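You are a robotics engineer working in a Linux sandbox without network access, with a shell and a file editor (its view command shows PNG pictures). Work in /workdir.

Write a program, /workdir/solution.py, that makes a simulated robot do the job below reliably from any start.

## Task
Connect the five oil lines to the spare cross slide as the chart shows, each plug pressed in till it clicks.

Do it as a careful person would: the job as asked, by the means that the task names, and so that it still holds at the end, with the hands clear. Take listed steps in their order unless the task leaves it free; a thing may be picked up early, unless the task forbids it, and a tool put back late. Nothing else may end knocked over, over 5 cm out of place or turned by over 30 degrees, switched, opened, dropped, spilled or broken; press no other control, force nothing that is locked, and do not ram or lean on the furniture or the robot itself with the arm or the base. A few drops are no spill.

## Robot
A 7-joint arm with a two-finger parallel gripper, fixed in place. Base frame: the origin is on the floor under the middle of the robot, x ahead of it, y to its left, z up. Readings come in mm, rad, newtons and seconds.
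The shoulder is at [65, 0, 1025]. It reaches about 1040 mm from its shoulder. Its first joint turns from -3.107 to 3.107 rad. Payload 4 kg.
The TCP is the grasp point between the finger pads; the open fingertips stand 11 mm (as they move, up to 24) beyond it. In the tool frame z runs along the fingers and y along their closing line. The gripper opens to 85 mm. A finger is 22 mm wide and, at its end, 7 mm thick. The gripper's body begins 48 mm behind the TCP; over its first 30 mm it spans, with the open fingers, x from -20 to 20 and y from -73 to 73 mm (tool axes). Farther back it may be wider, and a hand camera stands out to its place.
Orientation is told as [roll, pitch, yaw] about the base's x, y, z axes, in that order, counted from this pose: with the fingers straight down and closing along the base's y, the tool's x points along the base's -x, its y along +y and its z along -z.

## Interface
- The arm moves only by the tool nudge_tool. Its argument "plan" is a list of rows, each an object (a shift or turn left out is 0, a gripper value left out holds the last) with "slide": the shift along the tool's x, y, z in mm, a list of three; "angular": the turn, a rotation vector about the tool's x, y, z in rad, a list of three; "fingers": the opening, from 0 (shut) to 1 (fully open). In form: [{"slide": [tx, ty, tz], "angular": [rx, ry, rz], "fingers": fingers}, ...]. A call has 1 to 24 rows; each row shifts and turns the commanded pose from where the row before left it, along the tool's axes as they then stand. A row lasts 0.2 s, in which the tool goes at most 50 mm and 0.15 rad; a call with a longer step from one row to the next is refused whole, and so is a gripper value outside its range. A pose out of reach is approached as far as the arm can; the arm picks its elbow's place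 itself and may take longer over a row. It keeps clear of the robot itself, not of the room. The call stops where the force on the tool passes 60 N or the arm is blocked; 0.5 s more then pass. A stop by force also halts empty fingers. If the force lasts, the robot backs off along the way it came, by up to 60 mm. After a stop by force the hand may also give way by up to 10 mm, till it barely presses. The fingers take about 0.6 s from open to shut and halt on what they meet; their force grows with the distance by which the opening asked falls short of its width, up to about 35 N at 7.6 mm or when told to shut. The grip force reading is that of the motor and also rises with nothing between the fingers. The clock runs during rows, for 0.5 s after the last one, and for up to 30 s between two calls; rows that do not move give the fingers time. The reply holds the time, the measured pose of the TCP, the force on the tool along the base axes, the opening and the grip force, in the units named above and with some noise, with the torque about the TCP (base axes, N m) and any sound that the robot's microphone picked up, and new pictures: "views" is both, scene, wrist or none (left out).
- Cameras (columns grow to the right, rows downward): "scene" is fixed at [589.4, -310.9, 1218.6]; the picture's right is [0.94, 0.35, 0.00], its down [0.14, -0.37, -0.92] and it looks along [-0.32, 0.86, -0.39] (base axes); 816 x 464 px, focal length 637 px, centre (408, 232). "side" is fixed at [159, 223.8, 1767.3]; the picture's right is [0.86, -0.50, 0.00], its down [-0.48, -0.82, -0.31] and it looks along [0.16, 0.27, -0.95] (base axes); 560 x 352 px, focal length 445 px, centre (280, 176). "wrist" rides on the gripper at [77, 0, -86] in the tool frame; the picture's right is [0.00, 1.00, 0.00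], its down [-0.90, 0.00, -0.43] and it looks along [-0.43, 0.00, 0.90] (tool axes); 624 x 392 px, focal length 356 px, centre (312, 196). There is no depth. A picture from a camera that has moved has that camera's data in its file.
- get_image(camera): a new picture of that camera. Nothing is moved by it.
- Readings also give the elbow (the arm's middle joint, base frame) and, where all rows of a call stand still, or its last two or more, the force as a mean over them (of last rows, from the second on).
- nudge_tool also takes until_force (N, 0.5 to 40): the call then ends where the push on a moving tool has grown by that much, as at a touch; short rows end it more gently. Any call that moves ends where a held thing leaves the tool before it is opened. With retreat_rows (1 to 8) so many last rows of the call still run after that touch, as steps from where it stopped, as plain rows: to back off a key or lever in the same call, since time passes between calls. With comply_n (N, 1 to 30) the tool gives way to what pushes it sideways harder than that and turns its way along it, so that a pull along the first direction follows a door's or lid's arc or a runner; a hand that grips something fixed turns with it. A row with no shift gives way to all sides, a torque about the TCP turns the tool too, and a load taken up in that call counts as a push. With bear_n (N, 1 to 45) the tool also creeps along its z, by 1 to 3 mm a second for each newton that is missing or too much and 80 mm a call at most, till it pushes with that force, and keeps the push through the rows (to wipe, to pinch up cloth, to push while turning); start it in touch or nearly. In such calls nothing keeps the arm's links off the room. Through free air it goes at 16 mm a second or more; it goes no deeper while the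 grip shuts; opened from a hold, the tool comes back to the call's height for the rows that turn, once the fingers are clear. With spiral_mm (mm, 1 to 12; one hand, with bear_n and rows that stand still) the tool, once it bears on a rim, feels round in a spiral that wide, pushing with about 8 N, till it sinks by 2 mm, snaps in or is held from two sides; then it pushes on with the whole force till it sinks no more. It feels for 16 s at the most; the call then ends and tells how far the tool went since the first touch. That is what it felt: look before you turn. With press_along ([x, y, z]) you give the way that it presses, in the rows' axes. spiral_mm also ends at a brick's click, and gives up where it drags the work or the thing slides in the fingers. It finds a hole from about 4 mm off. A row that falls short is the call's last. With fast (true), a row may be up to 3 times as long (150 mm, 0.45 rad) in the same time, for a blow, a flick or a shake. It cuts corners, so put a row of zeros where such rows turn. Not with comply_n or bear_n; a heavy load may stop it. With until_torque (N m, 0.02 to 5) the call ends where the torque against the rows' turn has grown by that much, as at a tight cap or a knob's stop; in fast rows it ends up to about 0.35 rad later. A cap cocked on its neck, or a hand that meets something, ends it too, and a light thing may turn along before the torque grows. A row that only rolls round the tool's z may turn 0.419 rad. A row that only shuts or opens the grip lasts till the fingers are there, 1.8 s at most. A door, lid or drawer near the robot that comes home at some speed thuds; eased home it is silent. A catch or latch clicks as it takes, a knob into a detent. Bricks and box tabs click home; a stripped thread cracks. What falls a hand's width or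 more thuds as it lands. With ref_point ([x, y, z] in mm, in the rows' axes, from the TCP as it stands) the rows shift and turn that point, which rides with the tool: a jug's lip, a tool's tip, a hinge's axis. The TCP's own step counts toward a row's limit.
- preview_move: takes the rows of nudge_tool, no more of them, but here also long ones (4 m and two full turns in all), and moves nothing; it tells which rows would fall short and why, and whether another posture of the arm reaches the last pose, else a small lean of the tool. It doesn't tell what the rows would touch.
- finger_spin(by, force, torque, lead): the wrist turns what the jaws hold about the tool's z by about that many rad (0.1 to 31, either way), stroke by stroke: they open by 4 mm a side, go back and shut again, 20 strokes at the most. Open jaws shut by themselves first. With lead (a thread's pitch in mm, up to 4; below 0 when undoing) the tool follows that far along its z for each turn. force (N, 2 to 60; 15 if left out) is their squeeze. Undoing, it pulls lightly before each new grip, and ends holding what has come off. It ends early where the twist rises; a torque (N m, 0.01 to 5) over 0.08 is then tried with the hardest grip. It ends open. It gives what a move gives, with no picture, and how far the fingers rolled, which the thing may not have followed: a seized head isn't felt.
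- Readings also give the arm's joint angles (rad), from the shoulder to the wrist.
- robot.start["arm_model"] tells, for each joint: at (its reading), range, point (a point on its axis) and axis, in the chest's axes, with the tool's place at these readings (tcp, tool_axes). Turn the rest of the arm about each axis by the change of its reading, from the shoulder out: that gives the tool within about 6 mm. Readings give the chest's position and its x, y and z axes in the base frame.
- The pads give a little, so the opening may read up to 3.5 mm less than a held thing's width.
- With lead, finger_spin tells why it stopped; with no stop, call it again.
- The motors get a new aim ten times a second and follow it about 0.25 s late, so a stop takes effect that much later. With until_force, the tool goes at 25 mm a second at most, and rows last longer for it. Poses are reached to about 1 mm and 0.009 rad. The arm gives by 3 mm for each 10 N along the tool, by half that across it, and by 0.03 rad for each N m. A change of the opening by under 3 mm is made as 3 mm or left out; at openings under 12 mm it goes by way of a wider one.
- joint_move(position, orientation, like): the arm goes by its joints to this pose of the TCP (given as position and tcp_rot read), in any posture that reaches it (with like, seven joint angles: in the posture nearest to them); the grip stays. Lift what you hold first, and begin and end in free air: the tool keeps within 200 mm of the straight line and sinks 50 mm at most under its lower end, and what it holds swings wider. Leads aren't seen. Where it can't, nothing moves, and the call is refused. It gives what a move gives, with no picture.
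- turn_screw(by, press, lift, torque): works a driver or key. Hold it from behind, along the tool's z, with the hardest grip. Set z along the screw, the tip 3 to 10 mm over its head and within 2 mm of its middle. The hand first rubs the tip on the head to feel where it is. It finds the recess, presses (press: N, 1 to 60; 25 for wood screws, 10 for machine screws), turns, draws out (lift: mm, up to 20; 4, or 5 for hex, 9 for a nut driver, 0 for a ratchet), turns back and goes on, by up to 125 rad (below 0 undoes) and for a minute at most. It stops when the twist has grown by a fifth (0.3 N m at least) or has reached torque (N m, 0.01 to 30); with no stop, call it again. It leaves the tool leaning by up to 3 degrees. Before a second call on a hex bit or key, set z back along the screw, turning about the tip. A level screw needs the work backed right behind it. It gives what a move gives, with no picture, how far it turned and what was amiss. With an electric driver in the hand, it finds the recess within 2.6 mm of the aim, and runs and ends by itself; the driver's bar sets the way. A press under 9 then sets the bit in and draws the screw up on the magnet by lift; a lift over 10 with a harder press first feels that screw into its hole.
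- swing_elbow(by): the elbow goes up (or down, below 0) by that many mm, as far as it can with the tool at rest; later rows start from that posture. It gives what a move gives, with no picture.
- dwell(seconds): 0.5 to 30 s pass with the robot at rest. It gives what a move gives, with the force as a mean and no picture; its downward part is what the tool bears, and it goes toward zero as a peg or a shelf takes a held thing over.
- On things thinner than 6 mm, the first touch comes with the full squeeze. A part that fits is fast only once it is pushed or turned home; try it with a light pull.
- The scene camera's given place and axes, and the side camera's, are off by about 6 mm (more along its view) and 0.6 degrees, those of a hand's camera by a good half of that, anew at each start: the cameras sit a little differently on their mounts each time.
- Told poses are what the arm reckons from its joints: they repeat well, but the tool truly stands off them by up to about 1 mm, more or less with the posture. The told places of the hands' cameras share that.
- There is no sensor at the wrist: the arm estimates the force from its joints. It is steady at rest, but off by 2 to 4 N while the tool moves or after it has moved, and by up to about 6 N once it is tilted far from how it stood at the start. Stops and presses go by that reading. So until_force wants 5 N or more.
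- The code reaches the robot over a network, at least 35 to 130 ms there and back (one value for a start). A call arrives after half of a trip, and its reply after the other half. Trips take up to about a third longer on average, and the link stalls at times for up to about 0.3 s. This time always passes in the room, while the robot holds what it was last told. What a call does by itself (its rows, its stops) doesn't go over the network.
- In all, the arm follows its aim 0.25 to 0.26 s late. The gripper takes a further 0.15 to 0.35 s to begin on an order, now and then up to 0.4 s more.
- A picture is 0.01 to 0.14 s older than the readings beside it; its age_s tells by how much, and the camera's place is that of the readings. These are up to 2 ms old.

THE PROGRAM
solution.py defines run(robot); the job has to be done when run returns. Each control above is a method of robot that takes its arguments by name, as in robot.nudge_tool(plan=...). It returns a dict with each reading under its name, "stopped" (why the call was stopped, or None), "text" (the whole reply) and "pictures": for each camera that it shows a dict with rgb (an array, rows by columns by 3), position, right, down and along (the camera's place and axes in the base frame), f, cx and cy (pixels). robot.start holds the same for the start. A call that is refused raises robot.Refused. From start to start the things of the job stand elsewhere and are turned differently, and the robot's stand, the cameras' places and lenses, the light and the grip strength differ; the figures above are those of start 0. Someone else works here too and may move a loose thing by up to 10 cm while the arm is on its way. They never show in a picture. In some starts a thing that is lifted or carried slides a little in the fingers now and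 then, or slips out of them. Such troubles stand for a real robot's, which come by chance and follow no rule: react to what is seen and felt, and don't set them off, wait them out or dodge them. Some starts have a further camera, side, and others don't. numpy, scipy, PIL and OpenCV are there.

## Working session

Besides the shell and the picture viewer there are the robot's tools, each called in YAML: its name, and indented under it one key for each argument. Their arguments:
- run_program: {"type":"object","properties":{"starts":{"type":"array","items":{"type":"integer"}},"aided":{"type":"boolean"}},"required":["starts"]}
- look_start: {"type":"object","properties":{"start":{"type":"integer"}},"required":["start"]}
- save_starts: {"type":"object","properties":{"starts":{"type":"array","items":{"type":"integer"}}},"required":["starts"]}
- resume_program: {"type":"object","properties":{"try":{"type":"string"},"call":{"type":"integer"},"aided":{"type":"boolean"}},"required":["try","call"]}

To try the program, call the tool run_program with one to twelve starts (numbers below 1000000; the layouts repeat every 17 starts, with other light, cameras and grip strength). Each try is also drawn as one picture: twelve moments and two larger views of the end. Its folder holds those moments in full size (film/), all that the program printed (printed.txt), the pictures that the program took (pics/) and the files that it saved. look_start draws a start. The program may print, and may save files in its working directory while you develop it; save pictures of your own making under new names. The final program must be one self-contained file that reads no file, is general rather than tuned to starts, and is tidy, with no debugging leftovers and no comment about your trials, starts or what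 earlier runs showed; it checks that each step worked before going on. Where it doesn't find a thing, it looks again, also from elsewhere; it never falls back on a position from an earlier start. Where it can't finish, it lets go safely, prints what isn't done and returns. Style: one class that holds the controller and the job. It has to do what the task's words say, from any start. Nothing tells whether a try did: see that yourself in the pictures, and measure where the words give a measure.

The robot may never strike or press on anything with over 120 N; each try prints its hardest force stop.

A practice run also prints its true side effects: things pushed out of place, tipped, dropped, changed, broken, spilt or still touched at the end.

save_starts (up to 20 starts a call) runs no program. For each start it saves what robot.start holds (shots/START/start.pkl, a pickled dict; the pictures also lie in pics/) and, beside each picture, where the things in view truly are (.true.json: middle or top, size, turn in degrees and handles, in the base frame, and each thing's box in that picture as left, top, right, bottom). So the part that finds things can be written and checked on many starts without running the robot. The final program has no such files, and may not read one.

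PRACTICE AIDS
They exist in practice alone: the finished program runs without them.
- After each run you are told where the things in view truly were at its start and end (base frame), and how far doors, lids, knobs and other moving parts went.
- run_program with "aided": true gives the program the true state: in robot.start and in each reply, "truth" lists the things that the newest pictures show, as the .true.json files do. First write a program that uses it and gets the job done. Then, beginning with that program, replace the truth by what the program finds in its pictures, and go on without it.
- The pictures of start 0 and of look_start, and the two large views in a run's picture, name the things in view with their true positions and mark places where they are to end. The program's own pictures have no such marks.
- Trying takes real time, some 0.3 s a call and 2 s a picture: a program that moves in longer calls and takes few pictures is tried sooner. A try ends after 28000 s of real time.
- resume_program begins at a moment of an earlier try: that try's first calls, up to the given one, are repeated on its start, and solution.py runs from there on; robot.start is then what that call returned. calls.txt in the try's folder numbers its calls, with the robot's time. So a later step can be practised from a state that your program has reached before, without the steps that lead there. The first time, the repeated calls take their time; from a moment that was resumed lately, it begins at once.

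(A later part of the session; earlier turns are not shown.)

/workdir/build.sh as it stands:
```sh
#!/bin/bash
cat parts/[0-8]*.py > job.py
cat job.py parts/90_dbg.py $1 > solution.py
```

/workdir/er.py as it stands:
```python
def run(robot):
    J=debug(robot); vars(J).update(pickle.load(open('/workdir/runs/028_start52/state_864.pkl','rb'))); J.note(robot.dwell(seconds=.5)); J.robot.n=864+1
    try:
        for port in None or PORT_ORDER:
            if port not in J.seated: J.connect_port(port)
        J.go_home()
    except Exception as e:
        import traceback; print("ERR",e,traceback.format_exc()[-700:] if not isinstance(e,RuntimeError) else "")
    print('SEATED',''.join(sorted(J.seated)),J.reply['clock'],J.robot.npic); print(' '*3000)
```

```bash
cd /workdir && cat parts/40_plan.py
```

```text
    # ------------------------------------------------------------ obstacles

    def fixed_points(self):
        """Points along the edges of the blocks, the sockets and the seated plugs."""
        points = []
        for u0, u1, v0, v1, top in BLOCKS:
            corners = np.array([(u0, v0, top), (u1, v0, top), (u1, v1, top), (u0, v1, top), (u0, v0, top)])
            points += [np.linspace(a, b, int(abs(b - a).max() / 5) + 2) for a, b in zip(corners, corners[1:])]
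        ring = level(np.arange(8) * np.pi / 4)
        for port, place in PORTS.items():
            rings = [(10, 0)] + [(9.3, 9), (9.3, 18), (9.3, 28), (3, 36)] * (port in self.seated)
            points += [(*place, RIM + height) + radius * ring for radius, height in rings]
        return self.origin + np.concatenate(points) @ self.plate_axes.T

    def arch_points(self):
        """Points along the arches in which the finished lines stand, and up from other seated plugs."""
        t = np.linspace(0, 1, 30)[:, None]
        points = [np.zeros((0, 3))]
        for ports in (self.lines or {}).values():
            ends = [self.rim(port) + (BODY + BOOT) * UP for port in ports if port in self.seated]
            if len(ends) == 2:
                points.append(ends[0] + (ends[1] - ends[0]) * t * t * (3 - 2 * t) + 460 * t * (1 - t) * UP)
            elif ends:
                points.append(ends[0] + 50 * t[::4] * UP)
        return np.concatenate(points)

    def loose_points(self, views, near):
        """For each colour, points in the loose things round a place: along each line of sight to that
        colour, the middle of the lowest stretch that shows it in the other views too."""
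        heights = self.origin[2] + np.arange(0, 150, 1.5)
        clouds = {}
        for colour in COLOURS:
            masks = [(self.paint(view, colour, np.linalg.norm(near - view.place)) > 0.45).astype(np.uint8)
                     for view in views]
            cloud = [np.zeros((0, 3))]
            for view, mask in zip(views, masks):
                rays = on_plane(view, 2 * np.argwhere(mask[::2, ::2])[:, None, ::-1], heights[:, None])
                rays = rays[np.linalg.norm((rays[:, 20] - near)[:, :2], axis=1) < 170]
                agreed = np.all([sample(other_mask, project(other, rays)) for other, other_mask in zip(views, masks)], 0)
                lowest = agreed & (np.diff(agreed.astype(int), prepend=0).clip(0).cumsum(1) == 1)
                found = lowest.any(1)
                cloud.append((rays * lowest[..., None]).sum(1)[found] / lowest.sum(1)[found, None])
            cloud = np.concatenate(cloud)
            clouds[colour] = cloud[cloud[:, 2] - self.origin[2] > 1.1 * (self.ground(cloud, -3) - self.origin[2]) - 5]
        return clouds

    def hazard(self, pos, rot, opening, loose=()):
        """For each tool pose, the risk of meeting something: 0 if clear, 1 if brushing, 10 if blocked."""
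        boxes = hand_boxes(opening)
        corners = np.array([corner for low, high in boxes[1:] for corner in product(*zip(low, high))])
        corners = pos[:, None] + np.concatenate([corners, corners * [1, -1, 1]]) @ np.swapaxes(rot, 1, 2)
        room = np.minimum((corners[..., 2] - self.ground(corners)).min(1),
                          box_distances(boxes[1:], pos, rot, self.fixed_points()).min(1))
        if self.chart_stand is not None:
            foot, right, top = self.on_sheet(self.chart_stand[None], np.array([[0, 0], [1, 0], [0, 1]]))[0]
            across, behind = right - foot, np.cross(right - foot, foot - top)
            outside = np.max([abs((corners - foot) @ across) - SHEET_WIDTH / 2, -(corners - foot) @ behind,
                              corners[..., 2] - foot[2] - SHEET_HEIGHT * np.cos(SHEET_LEAN)], 0)
            room = np.minimum(room, outside.min(1) - 12)
        risk = 10 * (room < 0.5) + np.exp(-np.maximum(room, 0) / 1.5)
        near = box_distances(boxes, pos, rot, self.arch_points())
        risk += 2 * ramp(near[:, :3].min(1), 12, 0) + 2 * ramp(near[:, 3:].min(1), 10, -25)
        if len(loose):
            near = box_distances(boxes, pos, rot, loose, ignored=3)
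            risk += (2.5 * np.exp(-np.maximum(near[:, :3].min(1), -1) / 1.5)
                     + 1.5 * ramp(near[:, 3:].min(1), 3, -15))
        return risk

    # ------------------------------------------------------------- planning

    @staticmethod
    def beside(scene, part):
        """The scene's loose points but those of this part, a plug or a piece of line, and next to it."""
        kept = []
        for colour, points in scene.loose.items():
            along = np.clip((points - part.centre) @ part.stem, -BOOT - 20, TIP)
            gap = np.linalg.norm(points - part.centre - along[:, None] * part.stem, axis=1)
            own = np.where((abs(along) < BODY + 6) & (not part.pinch), 17, 10)
            kept.append(points[gap > (own if colour == scene.colour else 0 if part.pinch else 7)])
        return np.concatenate(kept)

    def pick_options(self, scene, part):
        """The best way to take a plug, or to pinch a piece of line, for each tilt and flip of the hand."""
        loose = self.beside(scene, part)
        heading, dip = azimuth_of(part.stem), -np.arcsin(part.stem[2])
        rolls = [0] if part.lying else [0, -0.5, 0.5] + [-1, 1, -1.6, 1.6, -2.3, 2.3, 3.1] * int(abs(dip) > 0.8)
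        if part.pinch:
            tilts, skews, radius = (45, 65, 85), (0, -0.6, 0.6), 2.5
            depths, openings = [(2.0 if part.lying else 5.0, 0)], ((20, 0), (13, 0))
        else:
            tilts, skews, radius = (35, 45, 55, 65, 75, 85), (0,), 9.25
            depths, openings = ((6.3, 0), (4.0, 1.8)), ((33, 0), (25, 0), (29, -3.2), (29, 3.2))
        options = []
        for tilt, flip in product(np.radians(tilts), (1, -1)):
            ways = []
            for roll, skew, (depth, weak), (opening, aside) in product(rolls, skews, depths, openings):
                grasp = make_grasp(tilt, flip, depth)
                pos, rot = tool_poses(grasp, part.centre, [heading + skew, dip, roll])
                approach = pos + aside * rot[:, 1] - np.array([[0], [40], [100]]) * rot[:, 2]
                rots = np.array([rot] * 3)
                risk = ((self.hazard(approach, rots, opening, loose) + self.strain(approach, rots)).max() + weak
                        + 1.5 * np.exp((abs(aside) + radius - opening / 2) / 2) + 0.3 * abs(roll) + abs(skew))
                ways.append(SimpleNamespace(**vars(grasp), pos=approach[0], rot=rot, opening=opening, risk=risk))
                if risk < 0.45 + part.pinch:
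                    break
            options.append(min(ways, key=lambda way: way.risk))
        return [(part, option) for option in options if option.risk < 10]

    def piece_at(self, place, way, slack=0):
        """A piece of line to pinch. The slack is the length from there to the middle of its loose plug."""
        floor = self.ground(place)
        lying = place[2] < floor + 7
        if lying:
            place, way = np.r_[place[:2], floor + 3], level(azimuth_of(way))
        return SimpleNamespace(centre=place, stem=way, lying=lying, pinch=True, slack=slack)

    def pieces_near_plugs(self, scene, anchor):
        """Pieces of the scene's line by which a loose plug can be moved, even one that is hidden."""
        points = scene.loose[scene.colour]
        pieces = [self.piece_at(place, -way, BOOT + distance) for plug in scene.plugs
                  for distance, place, way in follow(points, plug.centre - BOOT * plug.stem, -plug.stem, 125)]
        if anchor and not scene.plugs:
            pieces = [self.piece_at(place, way, LINE_LENGTH + BOOT - distance) for distance, place, way
                      in follow(points, self.rim(anchor) + (BODY + BOOT) * UP, UP, 270) if distance > 130]
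        return pieces[1::2]

    def entry_options(self, grasp, port):
        """For each heading from which the hand could press the plug into the port: (risk, heading)."""
        headings = azimuth_of(self.plate_axes[:, 0]) + np.radians(np.arange(0, 360, 15))
        risks = []
        for out, height in ((0, 0), (0, 20), (35, 25), (70, 30)):
            centres = self.rim(port) + (BODY + height) * UP + out * level(headings)
            poses = tool_poses(grasp, centres, np.c_[headings, np.tile([np.pi / 2, 0], (len(headings), 1))])
            mast = ramp(self.posture(*poses)[:, 0], MAST_AZIMUTH - 0.3, MAST_AZIMUTH)
            risks.append(self.hazard(*poses, 24) + self.strain(*poses) + 3 * mast)
        return [(risk, heading) for risk, heading in zip(np.max(risks, 0), headings) if risk < 10]

    def clearance(self, points):
        """How high over the bench a dangling plug has to be at each of these points."""
        arches = np.r_[self.arch_points(), [self.origin]]
        near = np.linalg.norm(points[..., None, :2] - arches[:, :2], axis=-1) < 28
        u, v, _ = np.moveaxis(self.local(points), -1, 0)
        foot_u, foot_v, heading = self.chart_stand / (1, 1, 200)
        behind = (v - foot_v) * np.cos(heading) - (u - foot_u) * np.sin(heading) + 35
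        chart = np.clip(1.7 * behind, 0, SHEET_HEIGHT) * (abs(u - foot_u) < SHEET_WIDTH / 2 + 35)
        return np.maximum(np.maximum(self.ground(points, 20), (near * arches[:, 2]).max(-1)) - self.origin[2], chart)

    def landing_options(self, port, colour):
        """For each direction from the port in which the line's other plug could rest: (risk, direction)."""
        directions = azimuth_of(self.plate_axes[:, 0]) + np.radians(np.arange(0, 360, 15))
        tracks = self.at(*PORTS[port], LYING_HEIGHT) + level(directions)[:, None] * np.arange(30, LANDING + 1, 10)[:, None]
        heights = self.clearance(tracks)
        risks = (3 * (heights[:, :9] > RIM + 10).any(1) + 6 * (heights[:, 11:] > 0).mean(1)
                 + 6 * ramp(self.local(tracks)[:, -1, 1], -15, -100))
        for step, skew in product((14, 19), (-0.25, 0.25)):
            poses = tool_poses(make_grasp(0.95, 1, 4.0), tracks[:, step], np.outer(directions + skew, [1, 0, 0]))
            risks += 0.6 * ramp(self.hazard(*poses, 30) + self.strain(*poses), 1, 6)
        for other, points in self.clutter.items():
            if other != colour and len(points):
                gaps = np.linalg.norm(tracks[:, 10:19, None, :2] - points[:, :2], axis=-1)
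                risks += 1.5 * ramp(gaps.min(2), 50, 10).mean(1)
        return 0.5 * risks + 0.25 * (np.roll(risks, 1) + np.roll(risks, -1)), directions

    def hanging_routes(self, choice, start, end):
        """Routes that lift a line clear, set its other plug down beside the plate and draw it in."""
        plug, rim, away = choice.part, self.rim(choice.port), level(choice.direction)
        sides = 175 * np.sign(self.local(np.array([plug.centre, rim + LANDING * away]))[:, 0])
        lanes = [[]] + [[self.at(u, v) for u in sides] for v in (-45, 150) if sides[0] != sides[1]]
        for lane, early, late in product(lanes, (0, 0.5, 1), (0.5, 1)):
            track = np.array([plug.centre - 90 * plug.stem, *lane, rim + LANDING * away])
            track[:, 2] = self.origin[2] + self.clearance(np.linspace(track[:-1], track[1:], 25)[2:]).max()
            route = [(plug.centre + 35 * UP, start)]
            for spot, share in zip(track, np.linspace(early, late, len(track))):
                attitude = self.outward(spot, start[2] + share * (end[2] - start[2]))
                overhang = 60 * rotation_of(attitude) @ choice.grasp.stem
                route.append((spot + overhang + HANGING * UP, attitude))
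            overhang -= (overhang @ away) * away + overhang * UP
            yield route + [(rim + distance * away + height * UP + (1 - share ** 2) * overhang,
                            attitude + share * (end - attitude))
                           for distance, height, share in ((LANDING - 20, 140, 0.15), (120, 75, 0.6),
                                                           (30, 50, 0.9), (0, HOVER, 1))]

    def leashed_routes(self, choice, start, end):
        """Routes to a port for a plug whose line is held at its other end."""
        plug, anchor, goal = choice.part, self.rim(choice.anchor), self.rim(choice.port) + HOVER * UP
        lifted = plug.centre + 30 * UP + 15 * level(azimuth_of(anchor - plug.centre))
        for height, out, share, bias in product((70, 120, 175), (0, 70), (0.15, 0.5, 0.85), (0, 0.6)):
            entry = goal + out * level(choice.heading)
            top = (self.origin[2] + RIM + height) * UP
            middle = (lifted + anchor) / 2 * (1, 1, 0) + top
            attitude = start + share * (end - start)
            attitude += bias * (self.outward(middle, attitude[2]) - attitude)
            yield [(lifted, start), (middle, attitude),
                   (entry * (1, 1, 0) + top, end + (height > 150) * 0.5 * (attitude - end)),
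                   (entry + 10 * UP, end), (goal, end)]

    def aside_routes(self, choice, start, end):
        """Routes that lift a plug, or let it dangle from a pinched piece of line, and lay it down elsewhere."""
        part, spot = choice.part, choice.spot
        lifted = part.centre + 25 * UP
        back = 0.5 * part.slack * level(choice.direction)
        goal = spot - back + 0.5 * part.slack * UP
        goal[2] = max(goal[2], self.ground(goal, 25) + 3 * LYING_HEIGHT * part.pinch)
        for inward, share, bias in product((0.2, 0.45, 0.7), (0.2, 0.5, 0.8), (0, 0.6)):
            middle = (lifted + spot) / 2
            if choice.anchor:
                middle += inward * (self.rim(choice.anchor) - middle)
            middle[2] = self.origin[2] + part.slack + 30 + self.clearance(
                np.linspace([part.centre + part.slack * part.stem, middle], [middle, spot], 12)).max(initial=0) * 0.7
            attitude = start + share * (end - start)
            attitude += bias * (self.outward(middle, attitude[2]) - attitude)
            yield [(lifted, start), (middle, attitude), (spot + (part.slack + 25) * UP, end), (goal, end)]

    @staticmethod
    def sideways_routes(choice, start, end):
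        """The route that draws a pinched piece of line a little to one side."""
        return [[(choice.part.centre + 6 * UP, start), (choice.spot + 10 * UP, end), (choice.spot, end)]]

    @staticmethod
    def path_along(route):
        """Plug centres and tool rotations, in at most 23 steps, along a route of (centre, attitude)."""
        nodes = np.reshape(route, (-1, 6))
        lengths = (np.linalg.norm(np.diff(nodes, axis=0).reshape(-1, 2, 3), axis=2) / (50, 0.3)).max(1)
        counts = 1 + (lengths * min(1, (24 - len(nodes)) / lengths.sum())).astype(int)
        path = np.concatenate([np.linspace(a, b, n + 1)[1:] for a, b, n in zip(nodes, nodes[1:], counts)])
        return path[:, :3], rotation_of(path[:, 3:])

    def ways_in(self, picks, colour, port, anchor):
        """Combinations of plug, grasp, the hand's heading at the port and the way that the line trails."""
        entries = {}
        risks, directions = (self.landing_options(port, colour) if anchor is None else
                             (np.zeros(1), azimuth_of(self.rim(anchor) - self.rim(port))[None]))
        for plug, grasp in picks:
            key = grasp.tilt, grasp.flip
            entries[key] = entries.get(key) or self.entry_options(grasp, port)
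            habit = 0.4 * abs(grasp.tilt - 0.85) + 0.2 * (grasp.flip < 0)
            for risk, heading in entries[key]:
                trailing = risks + 1.5 * ramp(abs(wrap(directions - heading)), 1.7, 0.5)
                yield SimpleNamespace(
                    part=plug, grasp=grasp, port=port, anchor=anchor, heading=heading,
                    final=tool_poses(grasp, 0, [heading, np.pi / 2, 0])[1], direction=directions[np.argmin(trailing)],
                    routes=self.leashed_routes if anchor else self.hanging_routes,
                    cost=grasp.risk + risk + trailing.min() + habit)

    def ways_aside(self, picks, colour, anchor):
        """Combinations of plug or piece of line, grasp and a better place on the bench for the plug."""
        if anchor:
            landing = self.landing_options(anchor, colour)
        for part, grasp in picks:
            if anchor:
                risks, directions = landing
                spots = self.at(*PORTS[anchor], LYING_HEIGHT + 1) + min(190, 305 - 1.2 * part.slack) * level(directions)
            else:
                side = np.sign(self.local(part.centre)[0])
                spots = np.array([self.at(side * u, v, LYING_HEIGHT + 1) for u in (250, 330, 410) for v in (20, 100)])
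                directions = azimuth_of(spots - part.centre)
                risks = ramp(np.linalg.norm(spots - part.centre, axis=1), 130, 70)
            moved = np.linalg.norm(spots - part.centre - part.slack * part.stem, axis=1)
            risks = risks + 4 * ramp(moved, 60, 25) + 3 * (self.ground(spots, 10) > self.origin[2])
            for i, skew in product(np.argsort(risks)[:4], (0, -0.7, 0.7)):
                pos, rot = tool_poses(grasp, spots[[i]] + 0.5 * part.slack * UP, [[directions[i] + skew, 0, 0]])
                yield SimpleNamespace(
                    part=part, grasp=grasp, port=None, anchor=anchor, spot=spots[i], final=rot[0],
                    direction=directions[i], routes=self.aside_routes,
                    cost=(grasp.risk + risks[i] + self.hazard(pos, rot, 30)[0] + self.strain(pos, rot)[0] + abs(skew)
                          + DETOUR + part.pinch + part.slack / 100))

    def ways_off_socket(self, scene, port, crossing, way):
        """Combinations of piece of line, grasp and a shift that takes the line off a socket."""
        points = scene.loose[scene.colour]
        empty = np.array([self.rim(other) for other in PORTS if other not in self.seated])
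        normal = level(azimuth_of(way) + np.pi / 2)
        traced = [(0, crossing, way)] + [step for sense in (-1, 1)
                                         for step in list(follow(points, crossing, sense * way, 60))[1::2]]
        for distance, place, direction in traced:
            for (part, grasp), side in product(self.pick_options(scene, self.piece_at(place, direction)), (-1, 1)):
                shift = side * (30 + 0.3 * distance + 8 * self.failures) * normal
                spot = part.centre + shift
                spot[2] = max(spot[2] - 8, self.ground(spot, 16) + 8)
                stretch = sum(np.linalg.norm(spot - self.rim(end)) - np.linalg.norm(place - self.rim(end))
                              for end in self.lines[scene.colour] if end in self.seated)
                pos = (spot - grasp.rot @ grasp.centre)[None]
                yield SimpleNamespace(
                    part=part, grasp=grasp, port=None, anchor=None, spot=spot, final=grasp.rot,
                    routes=self.sideways_routes,
                    cost=(grasp.risk + self.hazard(pos, grasp.rot[None], 13)[0] + distance / 40 + ramp(stretch, 10, 60)
                          + 2 * ramp(np.linalg.norm(crossing + shift - empty, axis=1).min(), 25, 12)
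                          - 0.1 * side * (crossing - self.rim(port)) @ normal + self.random.uniform(0, self.failures)))

    def drafts(self, choice):
        """The arm's possible paths for a choice, with costs that leave out the obstacles on the way."""
        grasp = choice.grasp
        start, final = attitude_of(grasp.rot), attitude_of(choice.final)
        spin = wrap(final[2] - start[2])
        for spin in [spin] + [spin - 2 * np.pi * np.sign(spin)] * int(abs(spin) > 2):
            for route in choice.routes(choice, start, np.array([*final[:2], start[2] + spin])):
                centres, rot = self.path_along([(choice.part.centre, start), *route])
                pos, stems = centres - rot @ grasp.centre, rot @ grasp.stem
                joints, margin = self.best_posture(np.r_[[grasp.pos], pos], np.r_[[grasp.rot], rot])
                cost = (choice.cost + 3 * ramp(margin, 0.3, -0.2) + 0.15 * abs(spin) + self.strain(pos, rot).max()
                        + np.linalg.norm(np.diff(centres, axis=0), axis=1).sum() / 600)
                if choice.anchor:
                    stiff = 25 if choice.part.pinch else 55
                    span = np.linalg.norm(centres - stiff * stems - self.rim(choice.anchor) - 70 * UP, axis=1)
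                    free = LINE_LENGTH - 55 - stiff - choice.part.slack + 2 * BOOT * choice.part.pinch
                    cost += 10 * ramp(span[1:].max() - max(span[0], free), 0, 50)
                if margin > -0.3:
                    yield SimpleNamespace(**{**vars(choice), 'cost': cost}, spin=spin, pos=pos, rot=rot,
                                          tips=centres + TIP * stems, joints=joints)

    def safest(self, choices):
        """The best plan for each grasp and sense of turning."""
        choices = sorted(choices, key=lambda choice: choice.cost)[:60]
        drafts = [draft for choice in choices for draft in self.drafts(choice)]
        best = {}
        for plan in sorted(drafts, key=lambda draft: draft.cost)[:400]:
            kind = id(plan.grasp), plan.spin > 0
            limit = best[kind].cost if kind in best else 12 + DETOUR * (plan.port is None)
            if plan.cost < limit:
                tips = plan.tips[1:-1]
                arches = np.linalg.norm(tips[:, None] - self.arch_points(), axis=2).min(initial=99)
                plan.cost += 0.7 * self.hazard(plan.pos[1:-1], plan.rot[1:-1], 19).max()
                if not plan.part.pinch:
                    plan.cost += ramp(arches, 25, 5) + 5 * (tips[:, 2] < self.ground(tips, 12) + 6).any()
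                if plan.cost < limit:
                    best[kind] = plan
        return sorted(best.values(), key=lambda plan: plan.cost)

    def plans(self, scene, port, anchor):
        """Ways to take one of the scene's plugs to the port, or else to a better place, safest first.
        The anchor is the port that holds the line's other end, or None."""
        picks = [pick for plug in scene.plugs for pick in self.pick_options(scene, plug)]
        for _, grasp in picks:
            grasp.risk += self.random.uniform(0, min(self.failures, 2))
        plans = self.safest(self.ways_in(picks, scene.colour, port, anchor))
        if not plans or (anchor and plans[0].cost > DETOUR + 2):
            plans += self.safest(self.ways_aside(picks, scene.colour, anchor))
        if min((plan.cost for plan in plans), default=np.inf) > DETOUR + (4 if anchor else 7):
            pinches = [pick for piece in self.pieces_near_plugs(scene, anchor) for pick in self.pick_options(scene, piece)]
            plans += self.safest(self.ways_aside(pinches, scene.colour, anchor))
        return sorted(plans, key=lambda plan: plan.cost)
```

```bash
cd /workdir && cat parts/50_act.py parts/90_dbg.py e10.py res.py log.sh
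```

```text
    # -------------------------------------------------------------- searching

    def is_loose(self, plug, anchor=None):
        """Whether this can be a plug that still has to be connected, on a line held at the anchor."""
        return (all(np.linalg.norm(plug.centre - self.rim(port) - BODY * UP) > 14 for port in self.seated)
                and (anchor is None or np.linalg.norm(plug.centre - self.rim(anchor)) < LINE_LENGTH + 30))

    def survey(self, u, v, colours):
        """Takes a wide view, and yields the lying plugs of these colours that it seems to show."""
        spot = self.at(u, v)
        view = self.look(spot, 520)
        floor = spot + np.mgrid[-330:331:3.0, -330:331:3.0, 3:4].reshape(3, -1).T
        floor = floor[self.in_sight(view, floor) & (self.clearance(floor) == 0)]
        for colour in colours:
            shown = sample(self.paint(view, colour, 520), project(view, floor)) > 0.6
            for plug in self.find_plugs([view], colour, spot, 330):
                yield colour, plug, floor[shown & (np.linalg.norm(floor - plug.centre, axis=1) < 200)]

    def find_lines(self):
        """Notes roughly where each line lies."""
        sightings = [sighting for u in (-330, 280) for sighting in self.survey(u, 90, COLOURS)]
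        for colour, plug, points in sorted(sightings, key=lambda sighting: sighting[1].score):
            if plug.score > 0.45:
                self.expected[colour], self.clutter[colour] = plug.centre, points

    def inspect(self, colour, near, anchor):
        """Looks closely at a place: the colour's loose plugs, and points on all loose things."""
        views = self.look_round(near)
        plugs = [plug for plug in self.find_plugs(views, colour, near, 110)
                 if plug.score > 0.55 and self.is_loose(plug, anchor)]
        plugs = [plug for plug in plugs[:1 if anchor else 2] if plug.score > plugs[0].score - 0.15]
        middle = np.mean([plug.centre for plug in plugs], 0) if plugs else near
        return SimpleNamespace(colour=colour, views=views, plugs=plugs, loose=self.loose_points(views, middle))

    def likely_places(self, colour, anchor):
        """Where a loose plug of this colour may be: first where it is expected, then all over the bench."""
        last = self.expected.get(colour)
        if last is not None:
            yield last
        spots = [(-330, 90), (280, 90), (-75, 55), (75, 55), (0, 160), (-250, -80), (250, -80), (-550, 150), (500, 150)]
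        for u, v in sorted(spots, key=lambda spot: last is not None and np.linalg.norm(self.at(*spot) - last)):
            if abs(u) < 100:
                yield self.at(u, v, 30)
            elif anchor is None or abs(u - PORTS[anchor][0]) < LINE_LENGTH + 100:
                plugs = [plug for _, plug, _ in self.survey(u, v, [colour]) if self.is_loose(plug, anchor)]
                yield from (plug.centre for plug in plugs[:1] if plug.score > 0.35)

    def find_loose(self, colour, anchor):
        """A scene that shows a loose plug of this colour, or else at least its line at the anchor."""
        for near in self.likely_places(colour, anchor):
            scene = self.inspect(colour, near, anchor)
            if scene.plugs:
                self.expected[colour] = np.mean([plug.centre for plug in scene.plugs], 0)
                return scene
        if anchor is None:
            raise RuntimeError(f'the {colour} line was not found')
        return self.inspect(colour, self.rim(anchor), anchor)

    def line_on_socket(self, port, own):
        """Looks whether another line lies where a plug would clamp it on the socket. Returns a scene,
        the place and the line's direction there, or None. White cannot be told from the pale blocks."""
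        colours = [colour for colour, ports in self.lines.items()
                   if colour not in (own, 'white') and self.seated & set(ports)]
        if not colours:
            return None
        loose = self.loose_points(self.look_round(self.rim(port)), self.rim(port))
        for colour in colours:
            offsets = loose[colour] - self.rim(port)
            near = offsets[(np.hypot(*offsets.T[:2]) < 16) & (abs(offsets[:, 2] - 6) < 14)]
            if len(near) > 25:
                way = np.linalg.svd(near - near.mean(0), full_matrices=False)[2][0]
                crossing = near.mean(0) - way * (near.mean(0)[:2] @ way[:2]) / max(way[:2] @ way[:2], 0.3)
                print('   line near socket', colour, len(near), (crossing @ self.plate_axes).round(1))  # DBG
                if np.hypot(*crossing[:2]) < 7.5 + 2.5 * ramp(crossing[2], 0, 4):
                    return SimpleNamespace(colour=colour, loose=loose), self.rim(port) + crossing, way
        return None

    def look_again(self, scene, plug):
        """The plug's pose from where the hand now stands; None if it is no longer there."""
        views = self.painted(scene.views + [self.snapshot()], scene.colour, plug.centre)
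        fresh = self.refine_plug(views + views[-1:], plug.centre, plug.stem, 1.5, plug.lying)
        score = self.plug_score(views[-1:], fresh.centre[None], fresh.stem[None])[0]
        if score < 0.7 or np.linalg.norm(fresh.centre - plug.centre) > 2: print('   again', (fresh.centre - plug.centre).round(1), round(float(score), 2))  # DBG
        return fresh if score > 0.4 and np.linalg.norm(fresh.centre - plug.centre) < 6 else None

    # -------------------------------------------------------------- handling

    def holds_plug(self):
        return 13.5 < self.reply['opening'] < 20.5 and self.reply['grip_force'] > 10

    def close_on(self, pos, rot):
        """Goes down along the fingers to a pose, feeling its way at the end, and shuts the grip."""
        self.move((pos - 45 * rot[:, 2], rot), step=25.0)
        if not self.move((pos, rot), step=5.0, until_force=9):
            self.shift(UP * 1.0)
        return np.linalg.norm(self.pos - pos) < 4 and self.send([{'fingers': 0.0}])

    def let_go(self, opening=26):
        """Opens the fingers a little and draws them back."""
        self.set_fingers(opening)
        self.shift(-100 * self.rot[:, 2], step=20.0)

    def pick(self, scene, plans):
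        """Takes hold by the first of the plans that the arm can follow; returns that plan or None."""
        for plan in plans[:4]:
            grasp = plan.grasp
            if (self.travel(grasp.pos - 100 * grasp.rot[:, 2], grasp.rot, plan.joints)
                    and self.in_reach((grasp.pos, grasp.rot), *zip(plan.pos, plan.rot))):
                break
        else:
            return None
        self.set_fingers(grasp.opening)
        if plan.part.pinch:
            return plan if self.close_on(grasp.pos - 1.5 * plan.part.lying * UP, grasp.rot) else self.let_go()
        plug = self.look_again(scene, plan.part)
        if plug is None:
            return None
        spin = np.cross(plan.part.stem, plug.stem)
        pos, rot = plug.centre + turn(spin) @ (grasp.pos - plan.part.centre), turn(spin) @ grasp.rot
        if self.close_on(pos, rot) and self.holds_plug():
            plan.miss = (self.pos - pos) @ rot * (1, 0, 1)
            return plan
        print('   missed', (self.pos - pos).round(1), self.reply['opening'])  # DBG
        return self.let_go(grasp.opening)

    def carry(self, plan):
        """Takes what is held along the plan's path; a line held at its other end is not pulled on."""
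        poses = list(zip(plan.pos, plan.rot))[:None if plan.port else -1]
        if plan.anchor or plan.part.pinch:
            return self.move(*poses, step=12.0, angle=0.1, until_force=9 if plan.part.pinch else 13)
        return self.move(*poses, step=22.0, angle=0.1)

    def move_aside(self, plan):
        """Carries what is held to the plan's end and lets go of it there, or else where it came from."""
        if self.carry(plan):
            self.lay_down(plan.pos[-1], plan.rot[-1])
        elif self.holds_plug():
            self.put_back(plan)
        else:
            self.let_go()

    def lay_down(self, pos, rot):
        self.move((pos + UP, rot), step=5.0, until_force=9)
        self.let_go()

    def put_back(self, plan):
        """Returns the held plug the way it came, and lays it down."""
        last = np.argmin(np.linalg.norm(plan.pos - self.pos, axis=1))
        self.move(*zip(plan.pos[last::-1], plan.rot[last::-1]), step=20.0, angle=0.1)
        self.lay_down(plan.grasp.pos, plan.grasp.rot)

    def feel_into_bore(self, hover, rot):
        """Taps the stem on the rim to learn its height, then round the bore till the stem sinks in.
        Returns the TCP's height for the tip at the rim, or None."""
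        axes = np.array([np.cross(rot[:, 1], UP), rot[:, 1]])
        self.move((hover + 4.5 * rot[:, 1], rot), step=8.0)
        rim = self.press(hover[2] - 2 * (HOVER - TIP), 8)
        print(f'   rim {rim - hover[2] + HOVER - TIP:.1f} taps', end='')  # DBG
        for offset in TAPS @ axes:
            if self.clicked or not self.holds_plug() or rim < hover[2] + TIP - HOVER - 2.5:
                break
            self.shift((rim + 2.5 - self.pos[2]) * UP, step=4.0)
            self.move((np.r_[hover[:2] + offset[:2], rim + 2.5], rot), step=4.0)
            depth = rim - self.press(rim - 5, 11)
            print(f' {depth:.1f}', end='')  # DBG
            if depth < -2 or np.hypot(*(self.pos - hover - offset)[:2]) > 4:
                break
            if depth > 3:
                print(' at', (axes @ (self.pos - hover)).round(1), end='')  # DBG
                return rim
        self.shift((hover - self.pos) * UP, step=4.0)
        return None

    def press(self, floor, force):
        """Pushes straight down till a click, at most to this height of the TCP and with this force,
        eases off and returns the height reached. The aim gives way to side forces and keeps the hand
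        from tilting under the load, since either would jam the stem."""
        aim, aim_rot, rot, unloaded = self.pos, self.rot, self.rot, self.force
        done = self.clicked
        while not done:
            done = self.clicked
            step = np.clip(0.15 * (self.force - unloaded), -1.2, 1.2) * (1, 1, 0) - 2 * UP
            tilt = Rotation.from_matrix(rot @ self.rot.T).as_rotvec()
            if not self.send([{'slide': (step @ aim_rot).tolist(), 'angular': (tilt @ aim_rot).tolist()}]):
                return self.pos[2]
            aim, aim_rot = aim + step, turn(tilt) @ aim_rot
            done |= self.pos[2] < floor or self.force[2] - unloaded[2] > force
        reached = self.pos[2]
        if force > 15: self.probe('press', round(reached - floor, 1), (self.force - unloaded).round())  # DBG
        back = Rotation.from_matrix(aim_rot.T @ self.rot).as_rotvec()
        self.send([{'slide': (0.3 * (self.pos - aim) @ aim_rot).tolist(), 'angular': (0.3 * back).tolist()}] * 3)
        if force > 15: self.probe('eased', round(self.pos[2] - reached, 1))  # DBG
        return reached

    def push_on_shoulder(self, grasp, port):
        """Presses a plug that stands in its port home with the fingertips, on either side of its boot."""
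        self.set_fingers(26)
        corner = self.pos + self.rot @ [11 * grasp.flip, 0, 24.3]
        offset = self.rim(port) + (BODY + TIP) * UP - corner
        self.shift(offset * UP, step=8.0)
        self.shift(offset * (1, 1, 0), step=8.0)
        self.set_fingers(10)
        self.press(self.pos[2] - TIP + BODY - 5, 50)

    def insert(self, plan, port):
        """Presses the held plug into the port and lets go of it; tells whether it clicked.
        A plug that does not click is drawn out and tried anew; if all fails, it stays in the hand."""
        hover, rot = plan.pos[-1] + plan.rot[-1] @ plan.miss, plan.rot[-1]
        if abs(self.joints[2]) > 0.2:
            self.note(self.robot.swing_elbow(by=200))
        self.clicked = False
        for _ in range(3):
            rim = self.feel_into_bore(hover, rot)
            if rim is None:
                return False
            standing = self.pos
            self.press(rim - TIP + BODY - 5, 26)
            if not self.clicked:
                self.push_on_shoulder(plan.grasp, port)
            if self.clicked:
                self.let_go()
                self.probe('left')  # DBG
                return True
            self.set_fingers(28)
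            self.move((np.r_[standing[:2], hover[2] + BODY + 3 - HOVER], rot), step=5.0, until_force=10)
            self.send([{'fingers': 0.0}])
            if not self.holds_plug():
                return False
            self.shift((hover - self.pos) * UP, step=5.0)
        return False

    # -------------------------------------------------------------------- job

    def clear_socket(self, port, colour):
        """Draws other lines off the socket, looking again each time."""
        for self.failures in range(3):
            found = self.line_on_socket(port, colour)
            if found is None:
                return
            plan = self.pick(found[0], self.safest(self.ways_off_socket(found[0], port, *found[1:])))
            if plan:
                self.move_aside(plan)

    def connect_plug(self, colour, port, anchor):
        """One attempt at bringing a loose plug of this colour into the port, or to a better place."""
        scene = self.find_loose(colour, anchor)
        plan = self.pick(scene, self.plans(scene, port, anchor))
        if plan is None:
            return
        if plan.port is None:
            self.move_aside(plan)
            self.expected[colour] = plan.spot
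        elif self.carry(plan) and self.holds_plug() and self.insert(plan, port):
            self.seated.add(port)
            trail = self.at(*PORTS[port], 15) + np.arange(0, 201, 10)[:, None] * level(plan.direction)
            self.expected[colour], self.clutter[colour] = trail[17], trail[:0 if anchor else None]
        elif self.holds_plug():
            self.put_back(plan)
        else:
            self.expected[colour] = (self.pos + self.rot @ plan.grasp.centre) * (1, 1, 0) + (self.origin[2] + 15) * UP
            self.let_go()

    def connect_port(self, port):
        colour = next(colour for colour, ports in self.lines.items() if port in ports)
        anchor = next((other for other in self.lines[colour] if other in self.seated), None)
        for attempt in range(ATTEMPTS):
            self.clear_socket(port, colour)
            self.failures = attempt
            self.connect_plug(colour, port, anchor)
            if port in self.seated:
                return
        raise RuntimeError(f'the {colour} plug would not go into port {port}')

    def work(self):
        self.find_plate()
        self.read_chart()
        self.find_lines()
        for port in PORT_ORDER:
            self.connect_port(port)
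        self.go_home()


import pickle, time
class Spy:
    def __init__(s, robot): s.r = robot; s.start = robot.start; s.Refused = robot.Refused; s.log = []; s.n = 0; s.npic=0
    def __getattr__(s, name):
        def call(**kw):
            try: r = getattr(s.r, name)(**kw)
            except s.Refused as e: print('   ! REFUSED', s.n, name, str(e)[:60]); raise
            s.n += name != 'preview_move'; s.last = r
            if name == 'get_image': s.npic += 1; s.pic = r
            if name != 'preview_move' and name != 'get_image':
                short = [k for k in r if k.startswith('out of')]
                if (r.get('stopped') and 'it sank' not in r['stopped']) or short or r.get('heard') not in (None, 'snap'): print('   !', s.n, name, r.get('heard') or '', (r.get('stopped') or '')[:70], 'SHORT' if short else '', r['position'], r['contact_force'], np.round(r['joint angles'], 1) if short else '')
            return r
        return call
class Dbg(OilLineJob):
    count = 0
    def truth(s, colour): return [s.local(np.array(t['centre'])).round() for t in (s.robot.pic.get('truth') or []) if t['name'] == colour + ' plug']
    def state(s): return {k: getattr(s, k) for k in ('origin', 'plate_axes', 'mount_error', 'chart_stand', 'lines', 'seated', 'expected', 'clutter', 'shoulder', 'limits')}
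    def pack(s, v): return {**vars(v), 'image': (np.clip(v.image, 0, 1.27) * 200).astype(np.uint8)}
    def connect_plug(s, colour, port, anchor):
        s.now = colour, port; print(f'# {s.robot.n} t={s.reply["clock"]:.0f} {colour}->{port}'); pickle.dump(s.state(), open(f'state_{s.robot.n}.pkl', 'wb'))
        super().connect_plug(colour, port, anchor)
    def inspect(s, colour, near, anchor):
        sc = super().inspect(colour, near, anchor)
        pickle.dump(dict(state=s.state(), views=[s.pack(v) for v in sc.views], colour=colour, near=near, anchor=anchor, truth=s.robot.pic.get('truth')), open(f'scene_{s.robot.n}.pkl', 'wb'))
        print(f'  {s.robot.n} saw', *[f'{s.local(p.centre).round()} h{np.degrees(wrap(azimuth_of(p.stem) + np.pi / 4)):.0f} d{np.degrees(-np.arcsin(p.stem[2])):.0f} s{p.score:.2f}' for p in sc.plugs], 'true', *s.truth(colour))
        return sc
    def pick(s, scene, plans):
        t = time.process_time(); p = super().pick(scene, plans); q = p or (plans[0] if plans else None); d = lambda a: round(np.degrees(wrap(a + np.pi / 4)))
        if q: print(f'  {s.robot.n} pick {"ok" if p else "FAILED"} #{[i for i, x in enumerate(plans) if x is q][0]} cost {q.cost:.1f} risk {q.grasp.risk:.1f} {"" if q.port else "ASIDE "}{f"PINCH {q.part.slack} {s.local(q.part.centre).round()}>{s.local(q.spot).round()} " if q.part.pinch else ""}tilt {np.degrees(q.grasp.tilt):.0f}/{q.grasp.flip} head {d(getattr(q, "heading", -np.pi / 4))} trail {d(getattr(q, "direction", -np.pi / 4))} spin {np.degrees(q.spin):.0f} top {q.pos[:, 2].max() - s.origin[2]:.0f} open {s.reply["opening"]}')
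        else: print('  NO PLAN')
        return p
    def probe(s, tag, *more):
        T = [t['centre'] for t in s.robot.get_image(camera='scene').get('truth') or [] if t['name'] == s.now[0] + ' plug' and np.linalg.norm(t['centre'] - s.rim(s.now[1])) < 30] if s.robot.start.get('truth') else []
        print(f' {tag}', *more, *(['click'] if s.clicked and tag == 'press' else []), *[f'z{t[2] - 801:.0f}' for t in T], end='\n' if tag == 'left' else ';')
    def line_on_socket(s, port, own):
        keep = []; lr = s.look_round; s.look_round = lambda t: keep.append(lr(t)) or keep[0]; n = s.robot.n; st = pickle.dumps(s.state())
        r = super().line_on_socket(port, own); del s.look_round
        if keep: open(f'state_{n}.pkl', 'wb').write(st); pickle.dump(dict(state=s.state(), views=[s.pack(v) for v in keep[0]], colour=own, port=port, truth=s.robot.pic.get('truth')), open(f'sock_{s.robot.n}.pkl', 'wb'))
        if r: print(f'# {n} CLEAR {port} of {r[0].colour}')
        return r
    def feel_into_bore(s, hover, rot):
        s.snapshot(); T = [t for t in s.robot.pic.get('truth') or [] if t['name'] == s.now[0] + ' plug' and np.linalg.norm(t['centre'] - s.rim(s.now[1]) - 40 * UP) < 25]
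        if T: print(f'   tilt {T[0].get("tilt")}', end='')
        r = super().feel_into_bore(hover, rot)
        if r is None: print(' NOT IN')
        return r
def debug(robot):
    np.set_printoptions(suppress=True, precision=1, linewidth=170); return Dbg(Spy(robot))
def run(robot):
    J=debug(robot)
    try: J.work()
    except Exception as e:
        import traceback; print("ERR",e,traceback.format_exc()[-500:] if not isinstance(e,RuntimeError) else "")
    print('SEATED',''.join(sorted(J.seated)),J.reply['clock'],J.robot.npic); print(' '*3000)
"""res.py RUN START N [ports]: builds solution.py that resumes at log call N; prints the call number for resume_program"""
import sys,glob,os
run,st,n=map(int,sys.argv[1:4]); d=glob.glob(f'runs/{run:03d}_start{st}')[0]; k=0
for l in open(d+'/calls.txt'):
    w=l.split()
    if not w or not w[0].isdigit(): continue
    k+= 'preview_move' not in l
    if k==n: print('try',d.split('/')[1],'call',w[0],l.strip()); break
ports=sys.argv[4] if len(sys.argv)>4 else None
open('er.py','w').write(f'''def run(robot):
    J=debug(robot); vars(J).update(pickle.load(open('/workdir/{d}/state_{n}.pkl','rb'))); J.note(robot.dwell(seconds=.5)); J.robot.n={n}+1
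    try:
        for port in {ports!r} or PORT_ORDER:
            if port not in J.seated: J.connect_port(port)
        J.go_home()
    except Exception as e:
        import traceback; print("ERR",e,traceback.format_exc()[-700:] if not isinstance(e,RuntimeError) else "")
    print('SEATED',''.join(sorted(J.seated)),J.reply['clock'],J.robot.npic); print(' '*3000)
''')
os.system('./build.sh er.py')
#!/bin/bash
# log.sh RUN [START]
for d in $(ls -d /workdir/runs/$(printf %03d $1)_start${2:-*}); do echo "== $d"; grep -v '^ *$' $d/printed.txt | sed '/^Traceback/,$d' | sed 's/;#/;\n#/; s/  */ /g; s/\. / /g; s/\.\]/]/g; s/\[ /[/g; s/ \]/]/g; s/click z0; eased z0; left z0/OK/; s/! [0-9]* swing_elbow SHORT.*\] \[/swing [/' | cut -c1-${W:-190}; done
```

```bash
cd /workdir && python res.py 28 61 907
```

```text
try 028_start61 call 976 976 1301.4 s get_image
```

resume_program:
  try: "028_start61"
  call: 976
  aided: true

```text
start 61: the program ran to its end; ended at 1580 s after 164 calls; force stops 1, the hardest at 77 N; side effects: none; picture: runs/029_start61/film.png
truly, at the start (base frame, mm): red oil line middle [711.0, 193.0, 743.0]; red plug middle [793.0, 244.0, 748.0], turned -70.0 degrees; red plug middle [807.0, 207.0, 748.0], turned -70.0 degrees; blue oil line middle [367.0, 516.0, 743.0]; blue plug middle [417.0, 599.0, 748.0], turned -42.0 degrees; blue plug middle [446.0, 572.0, 748.0], turned -42.0 degrees; yellow oil line middle [538.0, 179.0, 743.0]; yellow plug middle [599.0, 254.0, 748.0], turned -51.0 degrees; yellow plug middle [624.0, 223.0, 748.0], turned -51.0 degrees; green oil line middle [186.0, 561.0, 743.0]; green plug middle [180.0, 658.0, 748.0], turned -8.0 degrees; green plug middle [219.0, 653.0, 748.0], turned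 -8.0 degrees; white oil line middle [270.0, 631.0, 743.0]; white plug middle [351.0, 688.0, 748.0], turned -80.0 degrees; white plug middle [359.0, 649.0, 748.0], turned -79.0 degrees
truly, at the end (base frame, mm): red oil line middle [460.0, 429.0, 866.0]; red plug middle [475.0, 442.0, 794.0], turned 119.0 degrees; red plug middle [418.0, 407.0, 801.0], turned 60.0 degrees; blue oil line middle [472.0, 439.0, 882.0]; blue plug middle [459.0, 480.0, 801.0], turned 150.0 degrees; blue plug middle [445.0, 382.0, 809.0], turned 79.0 degrees; yellow oil line middle [499.0, 391.0, 840.0]; yellow plug middle [470.0, 356.0, 806.0], turned 48.0 degrees; yellow plug middle [593.0, 346.0, 801.0], turned 73.0 degrees; green oil line middle [599.0, 337.0, 753.0]; green plug middle [713.0, 356.0, 750.0], turned 60.0 degrees; green plug middle [528.0, 338.0, 761.0], turned -137.0 degrees; white oil line middle [610.0, 314.0, 824.0]; white plug middle [678.0, 328.0, 749.0], turned -6.0 degrees; white plug middle [520.0, 306.0, 804.0], turned -179.0 degrees
```

```bash
cd /workdir && ls runs | tail -5 && W=230 ./log.sh 29 | grep -v '^ swing'
```

```text
028_start52
028_start56
028_start61
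028_start66
029_start61
== /workdir/runs/029_start61
 ! 909 nudge_tool SHORT [364.8, 361.1, 879.4] [1.4, 0.9, 0.1] [2 0.7 1 2.3 -0.5 -0.1 2.7]
# 917 t=1308 red->1
 923 saw [-142 267 8] h162 d0 s0.83 true [-68 110 48] [-144 266 8]
 930 pick ok #0 cost 7.6 risk 1.2 ASIDE PINCH 38.0 [-106 254 3]>[-217 225 9] tilt 65/1 head 0 trail 150 spin 25 top 97 open 3.6
# 943 t=1372 red->1
 949 saw [-234 224 8] h173 d0 s0.88 true [-82 95 48] [-236 225 8]
 956 pick ok #0 cost 7.8 risk 1.0 ASIDE PINCH 38.0 [-196 220 7]>[-242 130 9] tilt 65/1 head 0 trail 180 spin 42 top 94 open 2.8
# 969 t=1433 red->1
 975 saw [-252 118 8] h-147 d0 s0.90 true [-82 95 48] [-253 117 8]
 982 pick ok #0 cost 7.5 risk 1.2 ASIDE PINCH 38.0 [-220 138 7]>[-217 225 9] tilt 65/1 head 0 trail 150 spin -26 top 94 open 2.8
# 995 t=1492 red->1
 1001 saw [-231 224 8] h162 d0 s0.88 true [-81 96 48] [-232 225 8]
 1009 pick ok #0 cost 4.0 risk 1.3 tilt 55/1 head 180 trail 81 spin 18 top 141 open 17.6
 tilt 1 rim -0.5 taps 6.2 at [0.9 -0.7] press 4.4 [-2 -2 12] click z0; eased 0.1 z0; left z0
SEATED 12345ABCDE 1580.2 29
```

View /workdir/runs/029_start61/film.png

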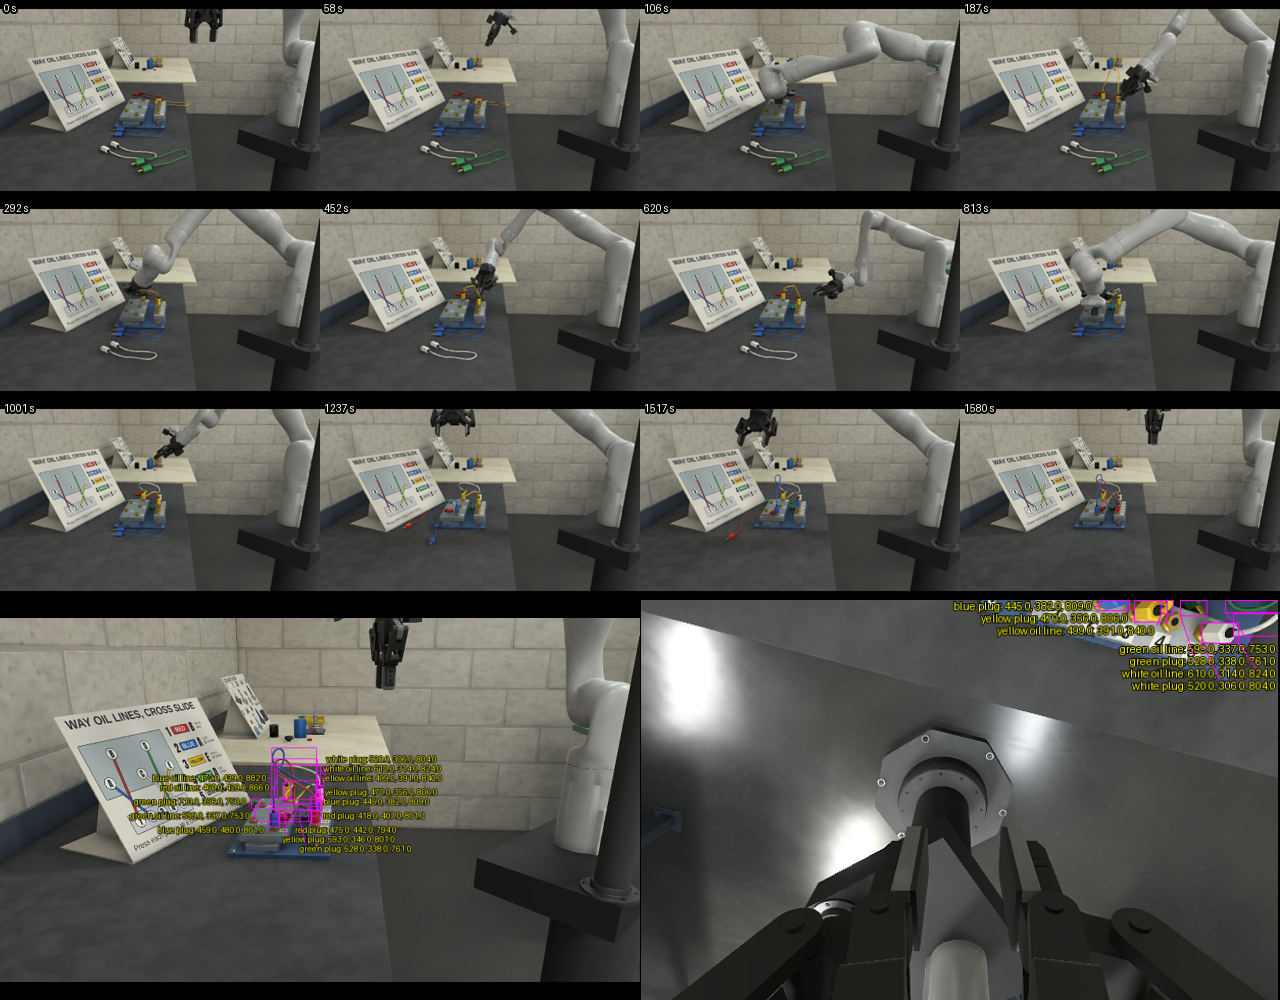

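```bash
cd /workdir && W=200 ./log.sh 28 61 | grep -v '^ swing' | tail -32; ls runs/029_start61 | head -30; cat t22.py
```

```text
 rim 0.1 taps 7.3 at [0.2 -0.8] press 3.8 [-2 -2 14] click z0; eased 0.0 z0; left z0
# 757 t=1092 blue->A
 769 saw [-169 134 8] h92 d0 s0.79 [-208 132 8] h92 d0 s0.78 true [-208 134 7] [-169 136 7]
 ! REFUSED 770 joint_move it found no way there; nothing moved
 ! REFUSED 771 joint_move it found no way there; nothing moved
 again [-0.2 0.5 0] 0.57
 778 pick ok #0 cost 2.8 risk 0.4 tilt 45/-1 head -105 trail 165 spin -197 top 303 open 18.4
 T [283 -34 289] [-0.3 -0.6 -0.8] [305 -3 27]
 T [280 0 189] [-0.3 -0.4 -0.8] [317 18 17]
 T [173 0 146] [-0.3 -0.2 -0.9] [290 3 10]
 T [0 0 88] [-0 -0 -1] [172 -11 7]
 rim 0.1 taps 5.1 at [0.1 0.2] press 7.9 [-2 -3 26] z4; eased 0.0 z4; press 4.7 [-4 -2 29] click z-1; eased 0.4 z-1; left z0
# 852 t=1215 blue->2
 864 saw [-256 134 8] h-176 d0 s0.87 true [-94 80 60] [-258 134 7]
 872 pick ok #0 cost 2.2 risk 0.6 tilt 45/1 head -120 trail 126 spin 56 top 138 open 18.0
 rim -0.0 taps 6.4 at [1.6 -0.5] press 4.4 [0 -2 10] click z0; eased -0.1 z0; ! 906 nudge_tool SHORT [364.9, 360.8, 879.7] [1.3, -0.1, 0.3] [2 0.7 1 2.3 -0.5 -0.1 2.6]
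 left z0
# 907 t=1301 red->1
 ! 908 nudge_tool SHORT [365.3, 361.2, 880.8] [1.8, 0.1, 0.2] [2 0.7 1 2.3 -0.5 -0.1 2.6]
 922 saw [-112 265 8] h152 d0 s0.84 true [-51 130 60] [-114 266 7]
 NO PLAN
# 922 t=1325 red->1
 938 saw [-112 265 8] h152 d-0 s0.84 true [-51 130 60] [-114 266 7]
 NO PLAN
# 938 t=1364 red->1
 954 saw [-112 266 8] h153 d-0 s0.84 true [-51 130 60] [-114 266 7]
 NO PLAN
# 954 t=1394 red->1
 970 saw [-112 266 8] h153 d-0 s0.85 true [-51 130 60] [-114 266 7]
 NO PLAN
ERR the red plug would not go into port 1 
SEATED 2345ABCDE 1423.8 161
calls.txt
film
film.png
pics
printed.txt
scene_1001.pkl
scene_923.pkl
scene_949.pkl
scene_975.pkl
sock_917.pkl
sock_943.pkl
sock_969.pkl
sock_995.pkl
solution.py
state_908.pkl
state_917.pkl
state_934.pkl
state_943.pkl
state_960.pkl
state_969.pkl
state_986.pkl
state_995.pkl
from dv import *
def show(J,pl,n=3):
    for q in pl[:n]: print(f'   cost {q.cost:.1f} risk {q.grasp.risk:.1f} {q.port} tilt {np.degrees(q.grasp.tilt):.0f}/{q.grasp.flip} head {dd(getattr(q,"heading",-np.pi/4))} trail {dd(getattr(q,"direction",-np.pi/4))} spin {np.degrees(q.spin):.0f} top {q.pos[:, 2].max() - J.origin[2]:.0f}',*([q.part.slack,q.part.lying,J.local(q.part.centre).round(),J.local(q.spot).round()] if not q.port else []))
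if __name__=='__main__':
  for a in sys.argv[1:]:
    run,st,call,port=a.split(':'); J,sc,d=scene(int(run),int(call),int(st)); t=time.time(); pl=J.plans(sc,port,d['anchor']); print(a,round(time.time()-t,1),'s',[(p.slack,*J.local(p.centre).round().astype(int).tolist()) for p in J.pieces_near_plugs(sc,d['anchor'])]); show(J,pl)
```

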